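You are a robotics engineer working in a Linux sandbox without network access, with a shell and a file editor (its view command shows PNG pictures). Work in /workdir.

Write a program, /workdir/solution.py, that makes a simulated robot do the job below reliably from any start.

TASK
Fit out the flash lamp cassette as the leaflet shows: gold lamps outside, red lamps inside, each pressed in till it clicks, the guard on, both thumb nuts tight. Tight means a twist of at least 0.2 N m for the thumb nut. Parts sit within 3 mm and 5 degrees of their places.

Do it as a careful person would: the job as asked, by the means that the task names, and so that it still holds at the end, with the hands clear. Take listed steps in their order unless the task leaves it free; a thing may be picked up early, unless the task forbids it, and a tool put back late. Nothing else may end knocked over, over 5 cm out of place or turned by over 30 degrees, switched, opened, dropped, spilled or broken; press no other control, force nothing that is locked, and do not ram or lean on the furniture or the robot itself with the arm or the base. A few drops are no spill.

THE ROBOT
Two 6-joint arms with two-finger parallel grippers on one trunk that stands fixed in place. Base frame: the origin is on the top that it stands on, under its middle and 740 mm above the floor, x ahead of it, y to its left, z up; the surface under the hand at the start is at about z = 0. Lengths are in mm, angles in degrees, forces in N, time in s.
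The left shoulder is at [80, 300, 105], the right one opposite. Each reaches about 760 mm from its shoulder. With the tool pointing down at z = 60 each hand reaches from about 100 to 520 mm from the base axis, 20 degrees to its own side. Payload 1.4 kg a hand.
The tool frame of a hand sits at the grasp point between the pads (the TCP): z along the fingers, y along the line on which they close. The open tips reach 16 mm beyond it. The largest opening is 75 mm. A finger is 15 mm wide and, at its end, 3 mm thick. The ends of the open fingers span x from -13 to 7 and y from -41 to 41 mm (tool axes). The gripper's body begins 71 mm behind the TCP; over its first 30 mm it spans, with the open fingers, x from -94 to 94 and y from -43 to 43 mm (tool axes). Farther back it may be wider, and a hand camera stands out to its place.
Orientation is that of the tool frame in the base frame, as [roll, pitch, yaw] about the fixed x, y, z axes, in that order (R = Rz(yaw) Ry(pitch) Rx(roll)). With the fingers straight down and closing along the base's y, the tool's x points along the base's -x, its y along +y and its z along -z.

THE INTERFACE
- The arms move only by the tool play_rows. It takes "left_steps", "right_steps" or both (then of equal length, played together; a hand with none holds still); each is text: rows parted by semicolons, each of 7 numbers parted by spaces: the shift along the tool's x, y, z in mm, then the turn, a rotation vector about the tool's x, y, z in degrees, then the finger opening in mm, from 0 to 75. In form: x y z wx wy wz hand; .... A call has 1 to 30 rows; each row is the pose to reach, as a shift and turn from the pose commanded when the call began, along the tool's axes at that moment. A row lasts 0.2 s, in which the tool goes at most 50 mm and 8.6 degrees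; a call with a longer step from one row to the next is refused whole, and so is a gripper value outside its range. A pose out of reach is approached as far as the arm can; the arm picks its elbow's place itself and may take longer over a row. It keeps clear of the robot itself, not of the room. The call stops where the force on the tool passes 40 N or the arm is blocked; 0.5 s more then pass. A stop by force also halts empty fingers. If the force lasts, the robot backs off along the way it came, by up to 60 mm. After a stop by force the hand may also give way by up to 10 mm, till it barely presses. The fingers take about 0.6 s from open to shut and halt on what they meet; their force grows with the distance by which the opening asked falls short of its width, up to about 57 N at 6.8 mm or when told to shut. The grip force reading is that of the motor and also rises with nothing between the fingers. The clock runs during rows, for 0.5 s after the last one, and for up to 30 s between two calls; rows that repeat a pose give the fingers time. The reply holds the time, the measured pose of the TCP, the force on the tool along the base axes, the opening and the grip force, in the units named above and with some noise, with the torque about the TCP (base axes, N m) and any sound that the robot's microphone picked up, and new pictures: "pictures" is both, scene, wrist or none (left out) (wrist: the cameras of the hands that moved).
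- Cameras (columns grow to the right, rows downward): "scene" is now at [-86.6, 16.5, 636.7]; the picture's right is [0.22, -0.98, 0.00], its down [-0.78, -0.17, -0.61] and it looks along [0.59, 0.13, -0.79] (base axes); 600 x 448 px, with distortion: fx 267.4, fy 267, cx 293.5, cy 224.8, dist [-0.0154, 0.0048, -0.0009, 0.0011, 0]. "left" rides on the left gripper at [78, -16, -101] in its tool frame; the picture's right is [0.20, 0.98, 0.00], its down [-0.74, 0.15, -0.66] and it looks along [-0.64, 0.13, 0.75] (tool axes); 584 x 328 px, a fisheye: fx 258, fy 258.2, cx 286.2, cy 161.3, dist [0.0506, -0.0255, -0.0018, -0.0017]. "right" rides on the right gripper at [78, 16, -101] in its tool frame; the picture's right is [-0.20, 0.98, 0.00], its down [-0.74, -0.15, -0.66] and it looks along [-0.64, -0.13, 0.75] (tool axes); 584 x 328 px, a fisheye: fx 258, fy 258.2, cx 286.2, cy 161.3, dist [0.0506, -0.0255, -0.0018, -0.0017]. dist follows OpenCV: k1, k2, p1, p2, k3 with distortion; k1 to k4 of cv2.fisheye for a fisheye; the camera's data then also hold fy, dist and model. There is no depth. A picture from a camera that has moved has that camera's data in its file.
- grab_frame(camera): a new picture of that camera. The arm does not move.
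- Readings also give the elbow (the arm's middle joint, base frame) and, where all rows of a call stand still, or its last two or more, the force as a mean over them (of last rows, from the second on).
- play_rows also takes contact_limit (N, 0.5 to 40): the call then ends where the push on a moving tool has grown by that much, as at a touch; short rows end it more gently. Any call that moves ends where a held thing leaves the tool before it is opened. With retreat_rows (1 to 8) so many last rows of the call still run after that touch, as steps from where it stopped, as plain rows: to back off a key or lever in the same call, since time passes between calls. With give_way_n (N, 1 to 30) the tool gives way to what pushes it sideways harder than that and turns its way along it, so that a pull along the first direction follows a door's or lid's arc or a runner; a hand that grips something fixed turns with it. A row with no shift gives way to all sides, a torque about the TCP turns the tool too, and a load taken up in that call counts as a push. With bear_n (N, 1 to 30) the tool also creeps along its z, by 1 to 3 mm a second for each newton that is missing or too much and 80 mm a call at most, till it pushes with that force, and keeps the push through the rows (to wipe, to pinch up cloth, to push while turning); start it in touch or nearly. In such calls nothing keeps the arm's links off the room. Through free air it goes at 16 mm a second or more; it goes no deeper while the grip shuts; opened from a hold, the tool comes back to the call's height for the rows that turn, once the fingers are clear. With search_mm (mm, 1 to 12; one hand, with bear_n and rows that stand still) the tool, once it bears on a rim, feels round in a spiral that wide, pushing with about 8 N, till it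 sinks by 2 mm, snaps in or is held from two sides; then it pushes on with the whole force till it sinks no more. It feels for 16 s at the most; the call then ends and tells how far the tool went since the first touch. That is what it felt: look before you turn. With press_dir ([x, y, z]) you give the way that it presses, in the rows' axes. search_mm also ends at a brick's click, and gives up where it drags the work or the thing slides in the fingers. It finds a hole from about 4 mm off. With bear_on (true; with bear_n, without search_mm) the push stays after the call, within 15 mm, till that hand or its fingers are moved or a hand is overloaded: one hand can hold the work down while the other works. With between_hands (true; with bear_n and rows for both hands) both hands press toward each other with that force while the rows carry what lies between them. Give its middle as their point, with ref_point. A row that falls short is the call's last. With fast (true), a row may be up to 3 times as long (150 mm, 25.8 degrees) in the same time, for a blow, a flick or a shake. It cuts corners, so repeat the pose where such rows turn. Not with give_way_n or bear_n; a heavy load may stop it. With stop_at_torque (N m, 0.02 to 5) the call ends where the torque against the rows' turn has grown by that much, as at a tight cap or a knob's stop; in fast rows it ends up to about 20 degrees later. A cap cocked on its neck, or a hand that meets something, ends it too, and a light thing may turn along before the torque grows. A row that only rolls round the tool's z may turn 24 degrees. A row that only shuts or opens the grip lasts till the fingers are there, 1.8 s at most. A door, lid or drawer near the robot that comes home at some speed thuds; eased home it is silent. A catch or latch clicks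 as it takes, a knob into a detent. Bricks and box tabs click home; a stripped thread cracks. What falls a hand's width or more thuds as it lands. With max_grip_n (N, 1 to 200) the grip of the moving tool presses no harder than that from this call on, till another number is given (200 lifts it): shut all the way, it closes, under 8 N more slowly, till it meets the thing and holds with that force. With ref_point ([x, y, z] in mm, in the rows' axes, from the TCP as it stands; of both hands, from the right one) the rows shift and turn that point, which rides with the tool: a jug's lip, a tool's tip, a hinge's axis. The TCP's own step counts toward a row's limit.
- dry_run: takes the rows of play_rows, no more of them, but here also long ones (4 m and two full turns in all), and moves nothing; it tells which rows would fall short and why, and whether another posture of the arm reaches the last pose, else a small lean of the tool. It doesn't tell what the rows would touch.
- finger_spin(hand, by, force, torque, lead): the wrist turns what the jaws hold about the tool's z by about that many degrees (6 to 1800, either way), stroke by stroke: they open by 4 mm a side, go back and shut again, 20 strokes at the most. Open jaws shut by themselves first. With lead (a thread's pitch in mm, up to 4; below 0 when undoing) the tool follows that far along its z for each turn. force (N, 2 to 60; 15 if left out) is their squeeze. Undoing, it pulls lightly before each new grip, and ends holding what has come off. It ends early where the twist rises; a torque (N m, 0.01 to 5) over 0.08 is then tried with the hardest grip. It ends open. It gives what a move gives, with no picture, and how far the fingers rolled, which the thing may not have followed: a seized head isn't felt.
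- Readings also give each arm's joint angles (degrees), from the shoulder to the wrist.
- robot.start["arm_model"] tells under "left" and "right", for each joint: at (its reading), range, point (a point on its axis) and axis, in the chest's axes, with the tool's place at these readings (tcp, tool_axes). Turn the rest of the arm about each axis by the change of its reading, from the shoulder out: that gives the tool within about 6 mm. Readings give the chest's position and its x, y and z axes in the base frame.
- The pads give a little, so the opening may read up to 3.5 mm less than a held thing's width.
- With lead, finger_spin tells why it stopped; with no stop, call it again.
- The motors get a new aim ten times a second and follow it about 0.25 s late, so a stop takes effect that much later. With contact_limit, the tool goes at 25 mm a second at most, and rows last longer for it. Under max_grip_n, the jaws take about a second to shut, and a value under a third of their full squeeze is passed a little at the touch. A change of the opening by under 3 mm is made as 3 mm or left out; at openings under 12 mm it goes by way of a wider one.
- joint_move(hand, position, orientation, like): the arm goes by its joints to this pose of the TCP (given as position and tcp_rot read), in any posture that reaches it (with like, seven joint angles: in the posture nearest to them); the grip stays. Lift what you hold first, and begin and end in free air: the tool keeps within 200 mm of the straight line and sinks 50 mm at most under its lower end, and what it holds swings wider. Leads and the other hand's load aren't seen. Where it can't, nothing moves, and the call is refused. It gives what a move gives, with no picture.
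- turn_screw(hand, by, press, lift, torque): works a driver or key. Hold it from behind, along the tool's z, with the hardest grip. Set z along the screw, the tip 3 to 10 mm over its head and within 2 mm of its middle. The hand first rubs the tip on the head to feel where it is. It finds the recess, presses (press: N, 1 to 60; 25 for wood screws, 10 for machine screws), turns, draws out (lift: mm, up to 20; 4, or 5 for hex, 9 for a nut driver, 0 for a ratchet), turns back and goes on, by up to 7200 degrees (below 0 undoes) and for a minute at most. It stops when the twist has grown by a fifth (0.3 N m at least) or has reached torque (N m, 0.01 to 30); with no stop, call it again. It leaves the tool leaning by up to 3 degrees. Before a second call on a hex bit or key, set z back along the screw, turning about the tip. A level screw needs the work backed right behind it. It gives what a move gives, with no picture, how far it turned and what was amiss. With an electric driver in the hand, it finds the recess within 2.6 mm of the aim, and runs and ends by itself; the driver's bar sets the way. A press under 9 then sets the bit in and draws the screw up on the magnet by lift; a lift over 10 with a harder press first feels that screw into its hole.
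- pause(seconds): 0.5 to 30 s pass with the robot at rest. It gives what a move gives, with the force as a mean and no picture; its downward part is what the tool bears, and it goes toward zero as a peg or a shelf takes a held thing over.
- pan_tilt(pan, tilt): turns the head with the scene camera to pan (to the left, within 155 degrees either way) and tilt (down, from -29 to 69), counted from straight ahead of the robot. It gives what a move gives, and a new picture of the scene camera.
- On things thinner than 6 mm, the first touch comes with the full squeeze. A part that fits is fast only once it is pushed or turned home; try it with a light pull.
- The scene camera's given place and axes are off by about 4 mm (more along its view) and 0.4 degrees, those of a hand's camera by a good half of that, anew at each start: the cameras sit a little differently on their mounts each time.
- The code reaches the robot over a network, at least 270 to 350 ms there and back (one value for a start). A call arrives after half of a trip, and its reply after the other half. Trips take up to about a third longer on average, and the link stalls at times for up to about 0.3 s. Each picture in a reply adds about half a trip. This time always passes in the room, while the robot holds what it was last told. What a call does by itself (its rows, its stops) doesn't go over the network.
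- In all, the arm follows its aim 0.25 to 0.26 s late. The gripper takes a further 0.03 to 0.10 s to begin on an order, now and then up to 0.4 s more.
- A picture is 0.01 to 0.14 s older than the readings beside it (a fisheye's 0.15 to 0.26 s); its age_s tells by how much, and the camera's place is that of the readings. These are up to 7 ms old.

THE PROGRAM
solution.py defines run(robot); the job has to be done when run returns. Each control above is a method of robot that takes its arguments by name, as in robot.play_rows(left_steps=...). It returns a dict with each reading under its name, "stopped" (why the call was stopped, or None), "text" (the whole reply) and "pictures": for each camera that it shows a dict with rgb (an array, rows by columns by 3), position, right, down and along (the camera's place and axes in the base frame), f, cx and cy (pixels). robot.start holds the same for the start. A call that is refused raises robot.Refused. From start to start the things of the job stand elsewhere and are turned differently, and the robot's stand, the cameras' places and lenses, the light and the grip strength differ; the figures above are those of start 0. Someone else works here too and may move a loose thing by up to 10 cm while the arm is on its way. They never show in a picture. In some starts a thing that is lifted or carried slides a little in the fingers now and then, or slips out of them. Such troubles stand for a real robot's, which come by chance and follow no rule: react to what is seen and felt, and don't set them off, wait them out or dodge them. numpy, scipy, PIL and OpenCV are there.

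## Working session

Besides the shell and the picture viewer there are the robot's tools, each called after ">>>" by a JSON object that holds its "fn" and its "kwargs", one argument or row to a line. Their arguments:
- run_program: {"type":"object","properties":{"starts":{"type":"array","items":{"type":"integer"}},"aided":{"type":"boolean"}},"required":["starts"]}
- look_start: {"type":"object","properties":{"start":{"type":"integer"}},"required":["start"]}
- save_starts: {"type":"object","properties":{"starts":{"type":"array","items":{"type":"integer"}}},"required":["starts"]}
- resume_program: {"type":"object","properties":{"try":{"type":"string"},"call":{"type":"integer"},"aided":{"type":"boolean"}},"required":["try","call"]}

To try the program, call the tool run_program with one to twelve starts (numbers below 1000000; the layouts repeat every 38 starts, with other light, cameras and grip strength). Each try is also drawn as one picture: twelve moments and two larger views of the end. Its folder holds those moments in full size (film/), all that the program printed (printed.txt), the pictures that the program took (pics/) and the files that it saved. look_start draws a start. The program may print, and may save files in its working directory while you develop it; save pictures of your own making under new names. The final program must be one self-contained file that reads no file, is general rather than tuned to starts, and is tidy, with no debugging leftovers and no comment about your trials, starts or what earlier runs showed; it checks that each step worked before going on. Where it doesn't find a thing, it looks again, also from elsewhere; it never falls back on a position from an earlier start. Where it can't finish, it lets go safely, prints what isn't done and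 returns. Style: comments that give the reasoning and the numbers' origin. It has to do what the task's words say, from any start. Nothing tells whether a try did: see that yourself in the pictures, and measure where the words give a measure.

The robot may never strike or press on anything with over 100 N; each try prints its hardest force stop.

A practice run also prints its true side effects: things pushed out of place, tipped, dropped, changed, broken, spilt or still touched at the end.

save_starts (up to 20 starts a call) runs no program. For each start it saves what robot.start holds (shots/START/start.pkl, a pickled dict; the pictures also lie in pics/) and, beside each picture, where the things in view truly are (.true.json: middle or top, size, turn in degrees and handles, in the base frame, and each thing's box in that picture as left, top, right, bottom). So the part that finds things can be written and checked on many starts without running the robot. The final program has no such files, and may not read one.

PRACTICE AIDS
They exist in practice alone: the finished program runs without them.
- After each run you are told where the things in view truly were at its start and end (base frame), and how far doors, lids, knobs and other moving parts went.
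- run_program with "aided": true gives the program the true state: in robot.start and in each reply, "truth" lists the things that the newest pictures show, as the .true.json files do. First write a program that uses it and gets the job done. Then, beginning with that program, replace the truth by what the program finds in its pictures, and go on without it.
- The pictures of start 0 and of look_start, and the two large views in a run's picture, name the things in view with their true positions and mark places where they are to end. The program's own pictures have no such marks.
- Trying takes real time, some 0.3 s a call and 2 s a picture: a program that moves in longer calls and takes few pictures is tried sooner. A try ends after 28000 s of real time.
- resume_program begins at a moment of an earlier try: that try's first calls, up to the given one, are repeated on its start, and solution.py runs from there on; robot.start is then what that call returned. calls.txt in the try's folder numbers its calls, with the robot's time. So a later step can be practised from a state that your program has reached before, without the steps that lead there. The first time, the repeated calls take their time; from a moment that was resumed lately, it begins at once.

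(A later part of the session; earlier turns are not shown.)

View /workdir/runs/020_start5/film.png

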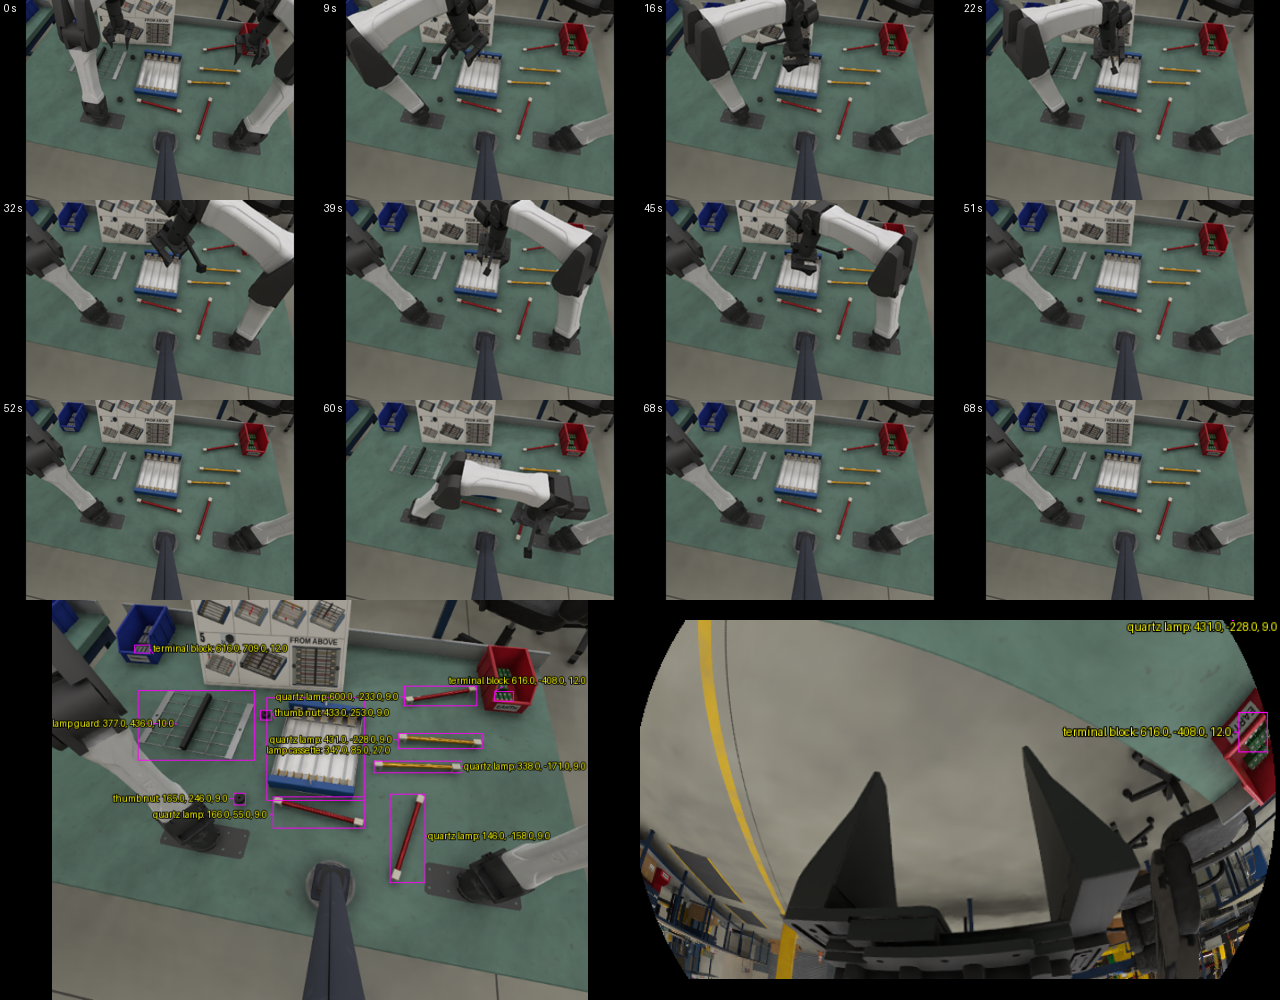

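```bash
cd /workdir && wc -l src/* && cat src/k_job.py
```

```text
  109 src/a_geometry.py
  142 src/b_shapes.py
  181 src/c_vision.py
   77 src/d_linkage.py
  147 src/e_filter.py
   62 src/f_arm.py
  137 src/g_motion.py
  111 src/h_parts.py
   73 src/i_bench.py
  136 src/j_plan.py
  367 src/k_job.py
 1542 total


# ---------------------------------------------------------------- the job

SEEN_FROM_AFAR = np.array([8, 8, 0.3, 0.1, 0.1, 3])     # the scene camera's errors; the table fixes the rest
MOVED = np.array([60, 60, 0, 0, 0, 25])                 # someone may move a thing by up to 10 cm


class Job:
    CARRY = 85      # height of a carried part: just over the cassette, so that it cannot fall far
    SINK = 4        # a command this far beyond a touch pushes with 1 to 2 N (the arm gives 2.5 mm per N)

    def __init__(self, robot):
        self.robot, self.estimate = robot, Filter()
        self.arms = [Arm(robot, side, self.estimate) for side in ("left", "right")]
        self.bench = Bench(self.estimate, [arm.linkage.foot for arm in self.arms])
        self.planner, self.cassette = Planner(self.bench, self.arms), self.bench.cassette
        self.parts = [SORTS[kind](self.estimate, kind, self.cassette, place) for kind, place in STEPS]

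    # ---- moving

    def travel(self, arm, tool, **options):
        arm.swing(self.planner.route(arm, arm.angles_for(tool)), **options)

    def cruise(self, arm, outward=55, roll=0, **options):
        """Draw an arm in and turn it outward: out of the other's way and the scene camera's view."""
        goal = arm.cruise + arm.linkage.senses * [outward * np.sign(arm.linkage.foot[1]), 0, 0, 0, 0, roll]
        if options or np.abs(goal - arm.angles).max() > 5:
            arm.swing(self.planner.route(arm, goal), **options)

    def make_way(self, worker=None):
        for arm in self.arms:
            if arm is not worker:
                self.cruise(arm)

    def rise(self, arm, **options):
        """Go straight up out of touch, then on to where the arm can travel."""
        arm.slide(raised(arm.at(), Planner.HOVER))
        lowest = carry(arm.at(), self.planner.carried(arm))[:, 2].min()
        arm.slide(self.planner.near(arm, raised(arm.at(), max(self.CARRY - 10 - lowest, 0))), 1.0, **options)

    # ---- looking

    def scenery(self):
        return [self.cassette] + [part for part in self.parts if part.holder]

    def see(self, arm, things, least=0.5):
        """Fit things near their estimated poses in the hand's picture, and give those of which
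        the `least` share of the outline fitted. Only they are learned from."""
        view, good = arm.picture(), things
        while good:
            fit = fit_outlines(self.estimate, view, good, things + self.scenery())
            if min(fit.shares.values()) >= least:
                self.estimate.x, self.estimate.cov = fit.x, fit.cov
                break
            good = [thing for thing in good if fit.shares[thing] >= least]
        keep(self, arm, view, things, 'see')  # DEV
        return good

    def find(self, arm, piece, guesses=0, least=0.6):
        """Search the hand's picture for a piece within 12 cm of its last place, and fit it.
        While the arm's errors are unknown, search under several guesses of them."""
        view, last, hints = arm.picture(), piece.at(), []
        for x in self.estimate.guesses(guesses):
            camera = view.camera(x)
            for score, frame in search(view, camera, piece.kind, piece.level, last[:2, 3] - 120, last[:2, 3] + 120, 2):
                if score > piece.least_score and (piece is self.cassette or not self.bench.on_cassette(frame)):
                    hints.append((score, inverse(camera) @ piece.alike(frame)))
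        hints.sort(key=lambda hint: -hint[0])
        fits = [fit_outlines(self.estimate, view, [piece], self.scenery(), hint) for _, hint in hints[:8]]
        log('find', piece.kind, ' '.join('%.2f:%.2f' % (h[0], f.shares[piece]) for h, f in zip(hints, fits)))  # DEV
        fits = [fit for fit in fits if fit.shares[piece] >= least]
        if fits:
            # Of like parts, the one nearest to the last place is meant.
            best = max(fits, key=lambda fit: fit.shares[piece] - apart(piece.at(fit.x), last) / 400)
            self.estimate.x, self.estimate.cov = best.x, best.cov
            mark(view, piece, self.scenery())  # DEV
        keep(self, arm, view, [piece], 'find')  # DEV
        return bool(fits)

    def take_stock(self, picture):
        """Note from a picture of the scene camera what is where."""
        axes = np.array([picture["right"], picture["down"], picture["along"]]).T
        camera = pose(picture["position"], Rotation.from_matrix(axes).as_matrix())
        view = View(picture, lambda state: camera, None)
        self.bench.chart(view, camera)
        score, frame = search(view, camera, "cassette", 0, (120, -400), (600, 450))[0]
        log('stock: cassette %.2f' % score, frame[:2, 3], 'leaflet %.2f' % self.bench.leaflet_score, self.bench.leaflet[:2, 3])  # DEV
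        if self.cassette.frame is None:
            self.cassette.put(frame, SEEN_FROM_AFAR)
        elif score > 0.7 and length(gap(self.cassette.at(), self.cassette.alike(frame)) / SEEN_FROM_AFAR.clip(3)) > 3:
            self.cassette.put(self.cassette.alike(frame), SEEN_FROM_AFAR)
        kinds = [part.kind for part in self.parts if not part.done]
        self.bench.loose = [sighting for kind in set(kinds)
                            for sighting in self.bench.sight(view, camera, kind, kinds.count(kind) + 1)]
        log('  ', ' '.join('%s %.2f %d,%d' % (kind, score, *frame[:2, 3]) for kind, score, frame in sorted(self.bench.loose, key=lambda s: s.kind)))  # DEV

    def looks(self, kind):
        """Sightings of a kind of part, from one look after another, ever more thorough."""
        pan, tilt = self.robot.start["head pan, tilt"]
        for aside, outward in ((0, 55), (35, 105), (-35, 105)):
            for arm in self.arms:
                self.cruise(arm, outward if aside * arm.linkage.foot[1] > 0 else 55)
            self.take_stock(self.robot.pan_tilt(pan=pan + aside, tilt=tilt)["pictures"]["scene"])
            yield [sighting for sighting in self.bench.loose if sighting.kind == kind]
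        # Only a hand's camera can see behind the arms' columns.
        for arm, outward, roll in itertools.product(self.arms, (60, -20), (-100, 100, 0)):
            self.make_way(arm)
            self.cruise(arm, outward, roll, opening=75, look=True)
            view = arm.picture()
            camera = view.camera(self.estimate.x)
            keep(self, arm, view, [], 'sweep')  # DEV
            yield self.bench.sight(view, camera, kind, 2, camera[:2, 3] - 330, camera[:2, 3] + 330)

    def calibrate(self, arm):
        """Learn an arm's errors from three unlike views of the cassette that bear each other out."""
        self.make_way(arm)
        before, fitted = (self.estimate.x.copy(), self.estimate.cov.copy()), 0
        for aside, pitch, height, back in 2 * ((0, 15, 200, 90), (-50, 10, 150, 60), (50, 10, 130, 60),
                                               (20, 20, 230, 130), (-20, 10, 170, 80)):
            middle = self.cassette.at()[:3, 3]
            bearing = heading(middle - arm.linkage.foot)
            tool = hand_pose(middle + turn(Z * bearing) @ (-back, 0, height), bearing + aside, pitch)
            self.travel(arm, self.planner.near(arm, tool), settle=True, look=True)
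            # A true fit of the bare cassette takes in over 0.8 of its outline, a false one up to 0.7.
            if fitted and self.see(arm, [self.cassette], least=0.75):
                fitted += 1
            else:
                self.estimate.x, self.estimate.cov = (part.copy() for part in before)
                note_op('restore', before)  # DEV
                fitted = int(self.find(arm, self.cassette, guesses=15, least=0.75))
            if fitted == 3:
                return
        raise Trouble(f"the {arm.side} hand's camera does not make out the cassette")

    def prepare(self):
        self.take_stock(self.robot.start["pictures"]["scene"])
        for arm in self.arms:
            self.see(arm, arm.fingers)      # tells how the camera sits on its mount
        for arm in self.arms:
            self.calibrate(arm)
            log('offsets', self.estimate.x[arm.offsets], 'stand', self.estimate.x[arm.stand], 'mount', self.estimate.x[arm.mount])  # DEV

    # ---- picking up and laying down

    def fetch(self, part):
        """Find a part of this one's kind and pick it up. Gives the plan for it."""
        def effort(sighting):
            part.put(sighting.frame, SEEN_FROM_AFAR)
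            return min(self.planner.plan(part, relay=False).cost, 4) - 4 * sighting.score

        tried = []
        for sightings in self.looks(part.kind):
            for sighting in sorted(sightings, key=effort):
                if all(apart(sighting.frame, frame) > 20 for frame in tried):
                    tried.append(sighting.frame)
                    part.put(sighting.frame, SEEN_FROM_AFAR)
                    if plan := self.pick(part):
                        return plan
        raise Trouble(f"no {part.name} was found within reach")

    def pick(self, part):
        """Look at a sighted part from close by and grip it. Gives None if it is not to be had."""
        plan = self.planner.plan(part)
        for _ in range(5):
            if np.isinf(plan.cost):
                break
            arm = plan.arm
            self.make_way(arm)
            lookout = raised(plan.source @ plan.grip, 90) @ pose(40 * X)
            self.travel(arm, self.planner.near(arm, lookout), opening=75, look=True)
            part.doubt(MOVED)
            if not self.find(arm, part):
                break
            plan = self.planner.allowed_plan(part, arm)
            logplan(part, plan)  # DEV
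            if plan.arm is arm and np.isfinite(plan.cost):
                if self.grip(part, plan):
                    return plan
                self.rise(arm)
        return None

    def grip(self, part, plan):
        """Close in on a part that has just been found, and tell whether it is in the jaws."""
        arm = plan.arm
        part.put(plan.source, SEEN_FROM_AFAR.clip(0, 3))
        if plan.home:
            part.place = inverse(self.cassette.at()) @ plan.target
        self.travel(arm, raised(plan.source @ plan.grip, Planner.HOVER), opening=part.opening, settle=True, look=True)
        if not self.see(arm, [part]):
            return False
        arm.slide(raised(part.at() @ plan.grip, -self.SINK), settle=True, free=False)
        arm.stay(opening=0, look=True)
        if abs(arm.width - part.width) > 2.5:
            arm.stay(opening=part.opening)
            return False
        # One camera tells depth poorly, so measure the part in the jaws while it still lies on the table.
        held = arm.at() @ inverse(plan.grip)
        part.put(flat_pose(*held[:2, 3], part.level, heading(held[:3, 0])), part.shove)
        self.see(arm, [part])
        part.put(inverse(arm.at()) @ part.at(), part.play, arm)
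        arm.load = part
        return True

    def let_go(self, arm, part):
        arm.load = None
        arm.stay(opening=part.opening)
        self.rise(arm)

    def lay_down(self, part, arm, tool):
        """Lay a held part on the table, with the tool at this pose."""
        self.travel(arm, self.planner.near(arm, raised(tool, self.CARRY - part.level)))
        self.travel(arm, raised(tool, Planner.HOVER))
        arm.slide(raised(tool, -self.SINK), free=False)
        part.put(tool @ part.local(), SEEN_FROM_AFAR)
        self.let_go(arm, part)

    # ---- fitting

    def watch(self, arm, part):
        """Measure a held part against the cassette. Either may have shifted since the last look."""
        marks = [self.cassette] + [other for other in self.parts if other.done and other.kind == "guard"]
        part.doubt(part.play / 3)
        self.cassette.doubt([0.2, 0.2, 0, 0, 0, 0.05])
        good = self.see(arm, marks + [part])
        if part not in good:
            part.doubt(part.play * 5)
            if not self.see(arm, [part]):
                raise Trouble(f"the {part.name} is not where it should be in the jaws")
        if not set(marks) & set(good):
            self.cassette.doubt(MOVED)
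            if not self.find(arm, self.cassette):
                raise Trouble("the cassette is not where it was")

    def hold_over(self, part, arm, height, **options):
        """Move a held part to this height over its seat, and give how far its pins then are from the seat."""
        arm.slide(raised(part.seat(), height) @ inverse(part.local()), settle=True, look=True, **options)
        self.watch(arm, part)
        log('over', height, part.off_seat().ravel(), 'in hand', gap(inverse(self.dev_grip), part.local()))  # DEV
        return part.off_seat()

    def lead_in(self, part, arm):
        """Steer a held part over its seat and let it down into the clips or onto the studs."""
        over = raised(part.seat(), self.CARRY - part.place[2, 3]) @ inverse(part.local())
        self.travel(arm, self.planner.near(arm, over), look=True)
        self.watch(arm, part)
        for _ in range(4):
            self.hold_over(part, arm, part.rim + 12)
            for _ in range(4):
                if length(self.hold_over(part, arm, part.rim + 4)[:, :2]).max() < 0.8:
                    break
            part.doubt(part.play * (0, 0, 0, 0, 3, 0))      # a touch may tilt it in the jaws
            heights = self.hold_over(part, arm, -self.SINK / 2, speed=0.25, free=False)[:, 2]
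            if heights.max() < part.rim / 2:
                return
        raise Trouble(f"the {part.name} stays up on the rim of its place")

    def click_in(self, lamp, arm):
        """Press harder and harder until the clips are heard to take the lamp."""
        touch, force = arm.command, 0
        for harder in range(9, 37, 3):
            if arm.clicks:
                break
            if arm.push(touch, force, harder, may_stop=True)["stopped"]:
                force = 0       # a stop unwinds the arm
                break
            force = harder
        arm.push(touch, force, 0)       # or the hand would dive as the fingers open
        log('clicked', arm.clicks, 'at', force)  # DEV
        if not arm.clicks:
            raise Trouble(f"the {lamp.name} has not clicked in")

    def screw_down(self, nut, arm, plan):
        """Turn a nut clockwise, stroke by stroke, until it is tight."""
        def tool(angle):
            return about(nut.seat()[:3, 3], -Z * angle) @ nut.seat() @ grip

        def arc(start, end):
            return [arm.aim(tool(angle)) for angle in np.linspace(start, end, int(abs(end - start) / 20) + 2)[1:]]

        grip = raised(inverse(nut.local()), -self.SINK)     # a light push starts the thread
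        frictions, probes = [], 0
        for _ in range(int(3600 / plan.sweep)):     # the thread has a little over six turns
            angle = 0
            while angle < plan.sweep - 5:
                if probes:
                    angle += 5
                    arm.play([arm.command] + [arm.aim(tool(angle))] * 3, opening=0, free=False)
                    twist = arm.twist() - np.median(frictions or 0.1)
                    log('probe', angle, 'twist %.2f' % twist)  # DEV
                    if twist > 0.3:
                        return
                    probes = 5 if twist > 0.1 else probes - 1
                elif arm.arrive([arm.command] + arc(angle, plan.sweep), opening=0, free=False,
                                fast=True, stop_at_torque=0.15, may_stop=True)["stopped"]:
                    angle, probes = (heading(tool(0)[:3, 1]) - heading(arm.at()[:3, 1]) + 20) % 360 - 20, 5
                else:
                    angle = plan.sweep
                    frictions.append(arm.twist())
                    log('friction %.2f' % frictions[-1])  # DEV
                if abs(arm.width - nut.width) > 2.5:
                    raise Trouble("the thumb nut is not between the fingers")
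            arm.load = None
            nut.put(nut.place, [0.3, 0.3, 2, 0, 0, 0], self.cassette)
            grip = raised(plan.grip, -1.5)      # the tips stay 4.5 mm over the guard
            arm.arrive([arm.command] + arc(angle, 0), opening=nut.opening, fast=True, settle=True, look=True)
            self.see(arm, [thing for thing in self.scenery() if thing.kind in ("cassette", "guard")] + [nut])
        raise Trouble("the thumb nut turns without getting tight")

    def seat(self, part, plan):
        arm = plan.arm
        self.dev_grip = plan.grip  # DEV
        arm.clicks = 0
        self.lead_in(part, arm)
        if part.kind == "nut":
            self.screw_down(part, arm, plan)
            part.place = raised(part.place, BAR_TOP + STRIP_TOP - part.place[2, 3])
        elif part.kind == "guard":
            self.cassette.extent = (*self.cassette.extent[:2], BAR_TOP + STRIP_TOP + NUT_TOP)
        else:
            self.click_in(part, arm)
        part.put(part.place, [0.7, 0.7, 0.2, 0.1, 0.1, 0.3], self.cassette)
        part.done = True
        self.let_go(arm, part)

    def fit(self, part):
        """Fit one part, by way of the table if no single grip will do. After a mishap, begin anew."""
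        for _ in range(6):
            plan = None
            try:
                plan = self.fetch(part)
                self.rise(plan.arm)
                if plan.home:
                    return self.seat(part, plan)
                self.lay_down(part, plan.arm, plan.target @ plan.grip)
            except Trouble as trouble:
                print(f"Trying again: {trouble}.")
                log('TROUBLE', trouble)  # DEV
                self.back_out(part, plan)
        raise Trouble(f"the {part.name} could not be fitted")

    def back_out(self, part, plan):
        """Get the hand clear, and lay a part that it still holds back where it lay."""
        if plan is None:
            raise Trouble("fetch")
        arm = plan.arm
        if arm.load:
            self.rise(arm)
            self.lay_down(part, arm, plan.source @ plan.grip)
        else:
            part.put(plan.source, SEEN_FROM_AFAR)
            self.let_go(arm, part)


def run(robot):
    robot = Rec(robot)  # DEV
    job = Job(robot)
    try:
        job.prepare()
        for part in job.parts:
            job.fit(part)
            log('DONE', part.name)  # DEV
        print("The cassette is fitted out.")
    except (Trouble, robot.Refused) as trouble:
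        print(f"Stopped: {trouble}. Not fitted: {', '.join(part.name for part in job.parts if not part.done)}.")
        log('STOPPED', trouble)  # DEV
    job.make_way()
```

```bash
cd /workdir && cat src/g_motion.py src/h_parts.py
```

```text
class Arm(ArmErrors):
    """Moves one arm to true poses."""

    ROW_MM, ROW_DEGREES, MOST_ROWS = 45.0, 8.0, 30      # a little inside play_rows' limits
    STIFFNESS = np.array([1.4, 1.4, 1.4, 0.17, 0.17, 0.17])     # N m per degree, from force and joint readings

    def __init__(self, robot, side, estimate):
        super().__init__(robot.start, side, estimate)
        self.robot, self.opening = robot, 75.0
        self.note(robot.start)
        self.command, self.reply = self.read, robot.start
        self.load, self.clicks = None, 0
        # The hand's corners in the tool's axes: those of the gripper's body and of the camera's case.
        self.body = np.concatenate([grid((-94, -45, 5), (-43, 43), [-71]),
                                    carry(nudge(MOUNTS[side]), grid((-21, 21), (-21, 21), (-23, 0)))])
        # Joint angles from which the base can turn freely, high over all that lies on the table.
        self.cruise = self.linkage.solve(hand_pose(self.linkage.foot + (300, 0, 135), 0, 10))

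    def angles_for(self, tool):
        """The joint readings at which the tool truly is at this pose."""
        x = self.estimate.x
        angles = self.linkage.solve(inverse(self._stand(x)) @ tool)
        if np.isnan(angles).any():
            raise Trouble(f"a pose is out of the {self.side} arm's reach")
        angles -= x[self.offsets] + x[self.sag] * self.linkage.weight_torques(angles)
        keep = np.exp(-length(angles - self.angles) / 60)
        finer = self.linkage.solve(self.linkage.forward(angles) @ inverse(nudge(keep * x[self.slack])))
        return np.where(np.isnan(finer).any(), angles, finer)

    def aim(self, tool):
        """The read pose to command for a true pose."""
        return self.linkage.forward(self.angles_for(tool))

    def room(self, tools):
        """Degrees left to the nearest limit at these poses. Both count: the controller's,
        which go by the readings, and the joints' hard stops, which do not."""
        x = self.estimate.x
        angles = self.linkage.solve(inverse(self._stand(x)) @ tools)
        return np.minimum(self.linkage.room(angles), self.linkage.room(angles - x[self.offsets]))

    def _rows(self, poses):
        return {self.side + "_steps": "; ".join(
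            " ".join(f"{value:.2f}" for value in (*row, self.opening)) for row in gap(self.command, np.array(poses)))}

    def allows(self, tool):
        """Whether the controller, which keeps the hand off the arm's own base, would go there."""
        return "every row is in reach" in self.robot.dry_run(**self._rows([self.aim(tool)]))["text"]

    def play(self, poses, opening=None, look=False, free=True, may_stop=False, **options):
        """Play read poses as rows, and give the last reply.

        Rows count from the commanded pose, which is not reported. While the tool is `free`,
        we take that pose to lie most of the way to the reading: then the next move also undoes
        most of this one's lag. In touch, that would only make it push harder each time."""
        self.opening = self.opening if opening is None else opening
        for first in range(0, len(poses), self.MOST_ROWS):
            part = poses[first:first + self.MOST_ROWS]
            last = first + self.MOST_ROWS >= len(poses)
            self.reply = self.robot.play_rows(
                pictures="wrist" if look and last else "none", **self._rows(part), **options)
            self.note(self.reply, part[-1])
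            lag = gap(self.read, part[-1])
            short = "out of reach" in self.reply["text"] and (length(lag[:3]) > 10 or length(lag[3:]) > 4)
            mishap = self.reply["stopped"] or (free and short and "short of its goal")
            trust = 0.0 if mishap else 0.3 if last and free else 1.0
            self.command = self.read @ nudge(trust * lag)
            self.clicks += bool(self.reply.get("heard") == "snap")
            trace(self, len(part), options)  # DEV
            if mishap:
                break
        if self.load and (self.width < self.load.width - 4 or "left the tool" in (self.reply["stopped"] or "")):
            kind, self.load = self.load.name, None
            raise Trouble(f"the {kind} has slipped out of the fingers")
        if mishap and not may_stop:
            raise Trouble(f"the {self.side} arm was {mishap}")
        return self.reply

    def rows_along(self, poses, speed):
        """Rows that follow a finely given path, as fast as allowed, easing in and out."""
        steps = gap(poses[:-1], poses[1:])
        cost = np.cumsum(np.maximum(length(steps[:, :3]) / self.ROW_MM, length(steps[:, 3:]) / self.ROW_DEGREES))
        pace = np.r_[0.5, np.ones(int(cost[-1] / speed)), 0.5]
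        marks = np.cumsum(pace) / pace.sum() * cost[-1]
        places = np.interp(marks, np.r_[0, cost], np.arange(len(poses)))
        before = np.minimum(places.astype(int), len(steps) - 1)
        return list(poses[before] @ nudge(steps[before] * (places - before)[:, None]))

    def arrive(self, rows, settle=False, **options):
        """Play rows and come to rest. Friction holds the joints up to half a degree short.
        To `settle`, a fading shake lets them creep to the command, to about 0.5 mm at the tool."""
        shake = 0.6 * np.linspace(1, 0.15, 8) * np.resize([1, -1], 8)
        shaken = self.linkage.forward(self.linkage.solve(rows[-1]) + np.outer(shake, [1, 1, -1, 1, 1, 1]))
        return self.play(rows + list(shaken) * settle + [rows[-1]] * 2, **options)

    def slide(self, tool, speed=0.5, **options):
        """Go in a straight line."""
        steps = np.linspace(0, 1, 12)[:, None] * gap(self.command, self.aim(tool))
        return self.arrive(self.rows_along(self.command @ nudge(steps), speed), **options)

    def joint_path(self, postures):
        postures = [self.angles, *postures]
        return np.concatenate([np.linspace(a, b, 25) for a, b in zip(postures, postures[1:])])

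    def swing(self, postures, **options):
        """Go by the joints through the postures."""
        poses = self.linkage.forward(self.joint_path(postures))
        poses[0] = self.command
        return self.arrive(self.rows_along(poses, 1.0), **options)

    def stay(self, rows=3, **options):
        return self.play([self.command] * rows, free=False, **options)

    def push(self, touch, start, end, **options):
        """Go from one downward force to another. `touch` is the command that barely touches.

        Each joint is a spring, so each is wound by its share of the force. A command that only went
        deeper would bend the soft wrist and pry sideways; this one also unwinds to a known pose."""
        angles = self.linkage.solve(touch)
        points, axes = self.linkage.joint_lines(angles)
        levers = (np.cross(touch[:3, 3] - points, -Z) * axes).sum(1) / 1000
        forces = np.linspace(start, end, int(abs(end - start) / 4) + 2)[1:]
        rows = self.linkage.forward(angles + np.outer(forces, levers / self.STIFFNESS))
        return self.arrive(list(rows), free=False, **options)

    def twist(self):
        """The torque in N m against a clockwise turn. It is taken about the tool's z, where the
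        roll joint alone bears it: the other joints' friction would swamp it."""
        return -float(np.array(self.reply[self.side + "_torque"]) @ self.read[:3, 2])

    def picture(self):
        """The hand camera's view, from the last reply if that has one."""
        pictures = self.reply.get("pictures") or {}
        if self.side not in pictures:
            pictures = self.robot.grab_frame(camera=self.side)["pictures"]
        return self.view(pictures[self.side])


# ---------------------------------------------------------------- the parts and their grips

def grip_poses(spots, yaw, pitch, roll, width, level):
    """Tool poses, in a part's frame, with the spots in the middle of the pads and the shut
    fingers' tips on the table, `level` below. The table thus fixes how deep the grip is."""
    tools = hand_pose(np.zeros(3), yaw, pitch, roll)
    # A finger's middle line starts 0.75 mm off the tool's axis at the tip and slants at 0.44.
    middle_line = carry(tools, np.array([[0.75, 0, TIP], [0.75 - 0.44, 0, TIP - 1]]))
    tip, upward = middle_line[:, 0], middle_line[:, 1] - middle_line[:, 0]
    corners = carry(tools, grid((-4.5, 6), (-width / 2 - 3, width / 2 + 3), [TIP]))
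    depth = (spots[:, 2] + level + corners[..., 2].min(1) - tip[:, 2]) / upward[:, 2]
    return pose(spots - tip - depth[:, None] * upward) @ tools


class Piece(Thing):
    """A thing of the job. Each sort states, in its own frame:

    level: the frame's height when it lies on the table
    extent: half its length and width, and its top
    turns: the turns that leave it looking the same
    least_score: a search that scores less has found something else
    """
    level, turns = 0.0, pose(rotation=turn(np.outer([0, 180], Z)))

    def alike(self, frame):
        """Of the poses that look like this one, the nearest to its own."""
        frames = frame @ self.turns
        return frames[length(gap(self.at(), frames)[:, 3:]).argmin()]


class Cassette(Piece):
    extent, least_score = (135.0, 104.0, STUD_TOP), 0.35


class Part(Piece):
    """A piece to be fitted. Each sort also states:

    grips, grip_costs: the ways to hold it, and how much worse each is than the best
    width, opening: of the fingers on it, and round it
    shove: how far it may lie off when the jaws have shut on it, as a shift and a turn
    play: how far it may move in the jaws unnoticed
    rim: how high over its place it first touches the cassette
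    pins: the points that have to meet the cassette
    """

    def __init__(self, estimate, kind, cassette, place):
        super().__init__(estimate, kind)
        self.cassette, self.place = cassette, pose(place)
        self.done = False

    def seat(self):
        return self.cassette.at() @ self.place

    def off_seat(self):
        """How far each of its pins is from where it belongs, in the seat's axes."""
        return carry(inverse(self.seat()) @ self.at(), self.pins) - self.pins

    def corners(self):
        long, wide, top = self.extent
        return grid((-long, 0, long), (-wide, 0, wide), (-self.level, top))


class Lamp(Part):
    level, extent, least_score = CAP_HALF_HEIGHT, (LAMP_HALF, CAP_HALF_WIDTH, CAP_HALF_HEIGHT), 0.45
    width, opening, rim = 11.0, 30.0, 14.0
    pins = grid((-98, 98), [0], [0])
    shove, play = np.array([[2, 1, 0.2, 2, 0.1, 0.7], [1.0, 0.3, 0.3, 1.0, 0.5, 0.2]])
    # Held off its middle toward the camera, both caps show. The round tube lets the hand lean.
    _back, _pitch, _roll = grid((30, 42, 54, 66), range(-10, 31, 5), range(-24, 25, 6)).T
    grips = grip_poses(np.outer(-_back, X), 0, _pitch, _roll, width, level)
    grip_costs = ((_back - 40) / 35) ** 2 + ((_pitch - 12) / 25) ** 2 + (_roll / 17) ** 2

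    @property
    def name(self):
        return self.kind + " lamp"


class Guard(Part):
    name = "guard"
    extent, least_score = (135.0, 98.0, HANDLE_TOP), 0.4
    width, opening, rim = 13.7, 40.0, STUD_TOP - BAR_TOP
    pins = grid((-STUD_X, STUD_X), [0], [0])
    shove, play = np.array([[1, 2, 0.2, 0.1, 0.1, 0.7], [0.3, 1.0, 0.6, 0.7, 0.7, 0.3]])
    # By the handle, between two wires; at its middle it hangs level.
    _back, _pitch = grid((0, SLOT_PITCH), range(-10, 31, 4)).T
    grips = grip_poses(np.outer(-_back, Y) + 12 * Z, 90, _pitch, 0, width, 0)
    grip_costs = (_back / 35) ** 2 + ((_pitch - 8) / 25) ** 2


class Nut(Part):
    name = "thumb nut"
    extent, least_score = (NUT_RADIUS, NUT_RADIUS, NUT_TOP), 0.8
    width, opening, rim = 25.6, 44.0, 4.0
    turns = pose(rotation=turn(np.outer(np.arange(0, -360, -10), Z)))      # clockwise, as it tightens
    pins = np.zeros((1, 3))
    shove, play = np.array([[2, 1, 0.2, 0, 0, 0], [1.0, 0.3, 0.6, 0.3, 0.5, 0]])
    _pitch = np.arange(-20.0, 41, 5)
    grips = grip_poses(np.outer(np.ones(len(_pitch)), 12.5 * Z), 0, _pitch, 0, width, 0)
    grip_costs = (_pitch / 22) ** 2


SORTS = {"red": Lamp, "gold": Lamp, "guard": Guard, "nut": Nut}

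# The leaflet's steps in its order, with each part's place in the cassette's frame.
# A nut's place is where it rests on the stud's thread, before it is turned.
STEPS = ([("red", (0, SLOT_PITCH * slot, SEAT_Z)) for slot in (0, -1, 1)]
         + [("gold", (0, SLOT_PITCH * slot, SEAT_Z)) for slot in (-2, 2)]
         + [("guard", (0, 0, BAR_TOP))]
         + [("nut", (STUD_X * end, 0, STUD_TOP - Nut.rim)) for end in ENDS])
```

```bash
cd /workdir && cat src/i_bench.py src/j_plan.py
```

```text
# ---------------------------------------------------------------- the bench

Sighting = namedtuple("Sighting", "kind score frame")


def outside(points, frame, extent):
    """How far points are outside an upright box: half its length and width, and its top."""
    local = (points - frame[:3, 3]) @ frame[:3, :3]
    return np.maximum(np.maximum(np.abs(local[..., 0]) - extent[0], np.abs(local[..., 1]) - extent[1]),
                      local[..., 2] - extent[2])


class Bench:
    """What stands and lies on the table, as far as the pictures have told."""

    LOW, HIGH = np.array([0, -680]), np.array([720, 740])   # all that the arms can reach ahead
    CELL = 5

    def __init__(self, estimate, feet):
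        self.cassette, self.feet = Cassette(estimate, "cassette"), feet
        self.leaflet, self.leaflet_score = None, 0.0
        self.loose = []
        self.bare = None

    def on_cassette(self, frame):
        return outside(frame[:3, 3], self.cassette.at(), self.cassette.extent) < 0

    def sight(self, view, camera, kind, count, low=LOW, high=HIGH):
        """The parts of one kind that a picture shows on the table."""
        sort = SORTS[kind]
        return [Sighting(kind, score, frame) for score, frame in search(view, camera, kind, sort.level, low, high, count)
                if score > sort.least_score and not self.on_cassette(frame)]

    def chart(self, view, camera):
        """Note the leaflet's place, and where the table is bare."""
        score, frame = search(view, camera, "leaflet", 0, (480, -450), (720, 450), step=4)[0]
        if score > self.leaflet_score:
            self.leaflet, self.leaflet_score = frame, score
        xs, ys = (np.arange(low, high, self.CELL) for low, high in zip(self.LOW, self.HIGH))
        self.bare = cv2.blur(view.plan_view(camera, xs, ys, 0, "table"), (3, 3)) > -0.1

    def clearance(self, points):
        """How far points are from the table and all that stands on it."""
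        distances = [points[..., 2], outside(points, self.cassette.at(), self.cassette.extent)]
        distances += [length((points - foot)[..., :2]) - 58 for foot in self.feet]      # the arms' columns
        # The leaflet is 420 mm wide and 265 high, and leans back by 28 degrees or more.
        across, front, up = np.moveaxis((points - self.leaflet[:3, 3]) @ self.leaflet[:3, :3], -1, 0)
        distances.append(np.maximum.reduce([np.abs(across) - 220, 0.88 * front + 0.47 * up - 5, up - 265]))
        return np.minimum.reduce(distances)

    def loose_clearance(self, points, but):
        """How far points are from the loose parts, leaving out the one in hand."""
        distance, own = np.full(points.shape[:-1], np.inf), but.at()
        for kind, _, frame in self.loose:
            if kind != but.kind or apart(frame, own) > 25:
                distance = np.minimum(distance, outside(points, frame, SORTS[kind].extent))
        return distance

    def free_spots(self, part):
        """Poses at which a part can lie with room for the fingers all round it."""
        cells = self.LOW + self.CELL * np.moveaxis(np.indices(self.bare.shape), 0, -1)
        points = np.dstack([cells, np.full(self.bare.shape, 10)])
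        bare = self.bare | (outside(points, part.at(), part.extent) < 22)     # 22 takes in its shadow
        bare &= (self.loose_clearance(points, part) > 0) & (self.clearance(points) > 9)
        room = cv2.distanceTransform(bare.astype(np.uint8), cv2.DIST_L2, 3) * self.CELL
        yaws = [0] if part.kind == "nut" else range(0, 180, 15)
        x, y, yaw = grid(range(140, 500, 20), range(-400, 520, 20), yaws).T
        spots = pose(np.column_stack([x, y, np.full_like(x, part.level)]), turn(np.outer(yaw, Z)))
        outline = grid(*[np.linspace(-half, half, int(half / 10) + 2) for half in part.extent[:2]], [0])
        rows, columns = np.moveaxis((carry(spots, outline)[..., :2] - self.LOW) / self.CELL, -1, 0)
        return spots[map_coordinates(room, [rows, columns], order=0).min(1) >= 20]


# ---------------------------------------------------------------- planning

# A move of one part: the tool is at source @ grip when it takes it and at target @ grip when it
# lets go. The target is the part's seat if `home`, else a stop on the table. `sweep` is the
# angle of one stroke on a nut.
Plan = namedtuple("Plan", "cost arm grip source target home sweep")


def finger_tips(opening):
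    return grid((-5, 6), (-opening / 2 - 3, opening / 2 + 3), [TIP])


class Planner:
    """Chooses arms, grips and ways. Costs are about 0 for the best and 1 for the barely possible."""

    HOVER = 25          # height of the last look before a grip
    RELAY_COST = 1.5    # for laying a part down on the way and taking it anew

    def __init__(self, bench, arms):
        self.bench, self.arms = bench, arms
        self.barred = []    # (arm, tool pose) that the controller has refused

    def strain(self, arm, tools, points, part=None):
        """How awkward tool poses are for an arm: infinite where it cannot take them."""
        room = arm.room(tools)
        wrist = carry(tools, -arm.linkage.hand[None])[..., 0, :]
        # Nearer than 125 mm to the base's axis, the wrist meets the upper arm.
        room = np.minimum(room, (length((wrist - arm.linkage.foot)[..., :2]) - 115) / 5)
        for other, tool in self.barred:
            if other is arm:
                room[length(carry(tools, arm.body) - carry(tool, arm.body)).max(-1) < 22] = 0
        strain, able = np.full(room.shape, np.inf), room > 2
        corners = carry(tools[able], points)
        clear = self.bench.clearance(corners).min(-1)
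        cost = np.where(clear > 3, ramp(room[able], 12, 2) ** 2 + ramp(clear, 25, 3) ** 2, np.inf)
        if part is not None:
            # Sightings may be false or some mm off, so loose parts never rule a pose out.
            corners = np.concatenate([corners, carry(tools[able], finger_tips(part.opening))], 1)
            cost += 2 * ramp(self.bench.loose_clearance(corners, part).min(-1), 12, -5)
        strain[able] = cost
        return strain

    def near(self, arm, tool):
        """The pose nearest to this one that the arm takes with ease: drawn in or out, leaned and turned."""
        place = tool[:3, 3]
        out = unit((place - arm.linkage.foot) * (1, 1, 0))
        draws, leans, yaws = grid(range(-120, 400, 10), range(-20, 50, 4), (-25, -10, 0, 10, 25)).T
        tools = (pose(np.outer(-draws, out)) @ about(place, np.outer(leans, np.cross(out, Z)))
                 @ about(place, np.outer(yaws, Z)) @ tool)
        cost = np.sqrt(draws ** 2 + 9 * leans ** 2 + 9 * yaws ** 2) + 25 * self.strain(arm, tools, self.carried(arm))
        if np.isinf(cost.min()):
            raise Trouble(f"the {arm.side} arm has no room near a pose that it needs")
        return tools[cost.argmin()]

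    @staticmethod
    def carried(arm):
        load = carry(arm.load.local(), arm.load.corners()) if arm.load else np.zeros((0, 3))
        return np.concatenate([arm.body, finger_tips(arm.width), load])

    def route(self, arm, goal):
        """Postures that lead to a goal posture: straight, or drawn in to pass what is in the way."""
        first, last = (np.r_[angles[0], arm.cruise[1:5], angles[5]] for angles in (arm.angles, goal))
        routes, clearances = [[goal], [last, goal], [first, goal], [first, last, goal]], []
        for postures in routes:
            corners = carry(arm.at(angles=arm.joint_path(postures)), self.carried(arm))
            # Loose parts are 20 mm high at the most.
            clear = np.minimum(self.bench.clearance(corners), corners[..., 2] - 20).min(-1)
            if clear.min() > min(18, clear[0], clear[-1]) - 3:
                return postures
            clearances.append(clear.min())
        return routes[np.argmax(clearances)]

    def holds(self, arm, part, frames, rise):
        """The strain of holding a part at these poses and `rise` above them, by pose, turn and grip."""
        tools = frames[:, None, None] @ part.turns[:, None] @ part.grips
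        return np.maximum(self.strain(arm, tools, arm.body, part), self.strain(arm, raised(tools, rise), arm.body))

    def seatings(self, arm, part):
        """The cost of seating a part and the sweep of its strokes, by turn and grip."""
        strain = self.holds(arm, part, part.seat()[None], part.rim + 20)[0]
        if part.kind != "nut":
            return strain, np.zeros(strain.shape)
        # A nut takes six turns, so long strokes are worth a lot. Its `turns` are 10 degrees apart.
        steps = np.arange(5, 20)
        total = np.cumsum([np.roll(strain, -step, 0) for step in range(20)], 0)[steps]
        costs = (total + 19) / steps[:, None, None] - 1
        return costs.min(0), 10.0 * steps[costs.argmin(0)]

    def plan(self, part, relay=True, rather=None):
        """The best next move for a part that lies on the table. `rather` is an arm that is there already."""
        takes = {arm: self.holds(arm, part, part.at()[None], self.HOVER)[0] + 0.5 * (arm is not rather)
                 for arm in self.arms}
        seatings = {arm: self.seatings(arm, part) for arm in self.arms}
        plans = []
        for arm, (seating, sweeps) in seatings.items():
            costs = takes[arm].min(0) + seating.min(0) + part.grip_costs
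            grip = costs.argmin()
            source, target = takes[arm][:, grip].argmin(), seating[:, grip].argmin()
            plans.append(Plan(costs[grip], arm, part.grips[grip], part.at() @ part.turns[source],
                              part.seat() @ part.turns[target], True, sweeps[target, grip]))
        if relay and min(plan.cost for plan in plans) > self.RELAY_COST + 1:
            plans += self.relays(part, takes, seatings)
        return min(plans, key=lambda plan: plan.cost)

    def allowed_plan(self, part, arm):
        """The best plan with an arm that is over the part. Close to its base, only the controller
        knows which poses it takes, so it is asked."""
        for _ in range(12):
            plan = self.plan(part, rather=arm)
            tool = plan.source @ plan.grip
            if (plan.arm is not arm or np.isinf(plan.cost) or apart(tool, pose(arm.linkage.foot)) > 240
                    or arm.allows(tool) and arm.allows(raised(tool, self.HOVER))):
                return plan
            self.barred.append((arm, tool))
        return plan._replace(cost=np.inf)

    def relays(self, part, takes, seatings):
        """For each arm, the best move to a stop on the table from which one of them can seat the part."""
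        spots = self.bench.free_spots(part)
        spots = spots[::len(spots) // 120 + 1]      # that many are choice enough
        if not len(spots):
            return []
        stops = {arm: self.holds(arm, part, spots, self.HOVER) for arm in self.arms}
        onward = np.min([(stops[arm].min(1) + seatings[arm][0].min(0) + part.grip_costs).min(1)
                         for arm in self.arms], 0)
        plans = []
        for arm in self.arms:
            # Laying a part down takes no exact grip, so the grip counts half.
            costs = takes[arm].min(0) + stops[arm].min(1) + part.grip_costs / 2 + onward[:, None] + self.RELAY_COST
            spot, grip = np.unravel_index(costs.argmin(), costs.shape)
            source, target = takes[arm][:, grip].argmin(), stops[arm][spot, :, grip].argmin()
            plans.append(Plan(costs[spot, grip], arm, part.grips[grip], part.at() @ part.turns[source],
                              spots[spot] @ part.turns[target], False, 0))
        return plans
```

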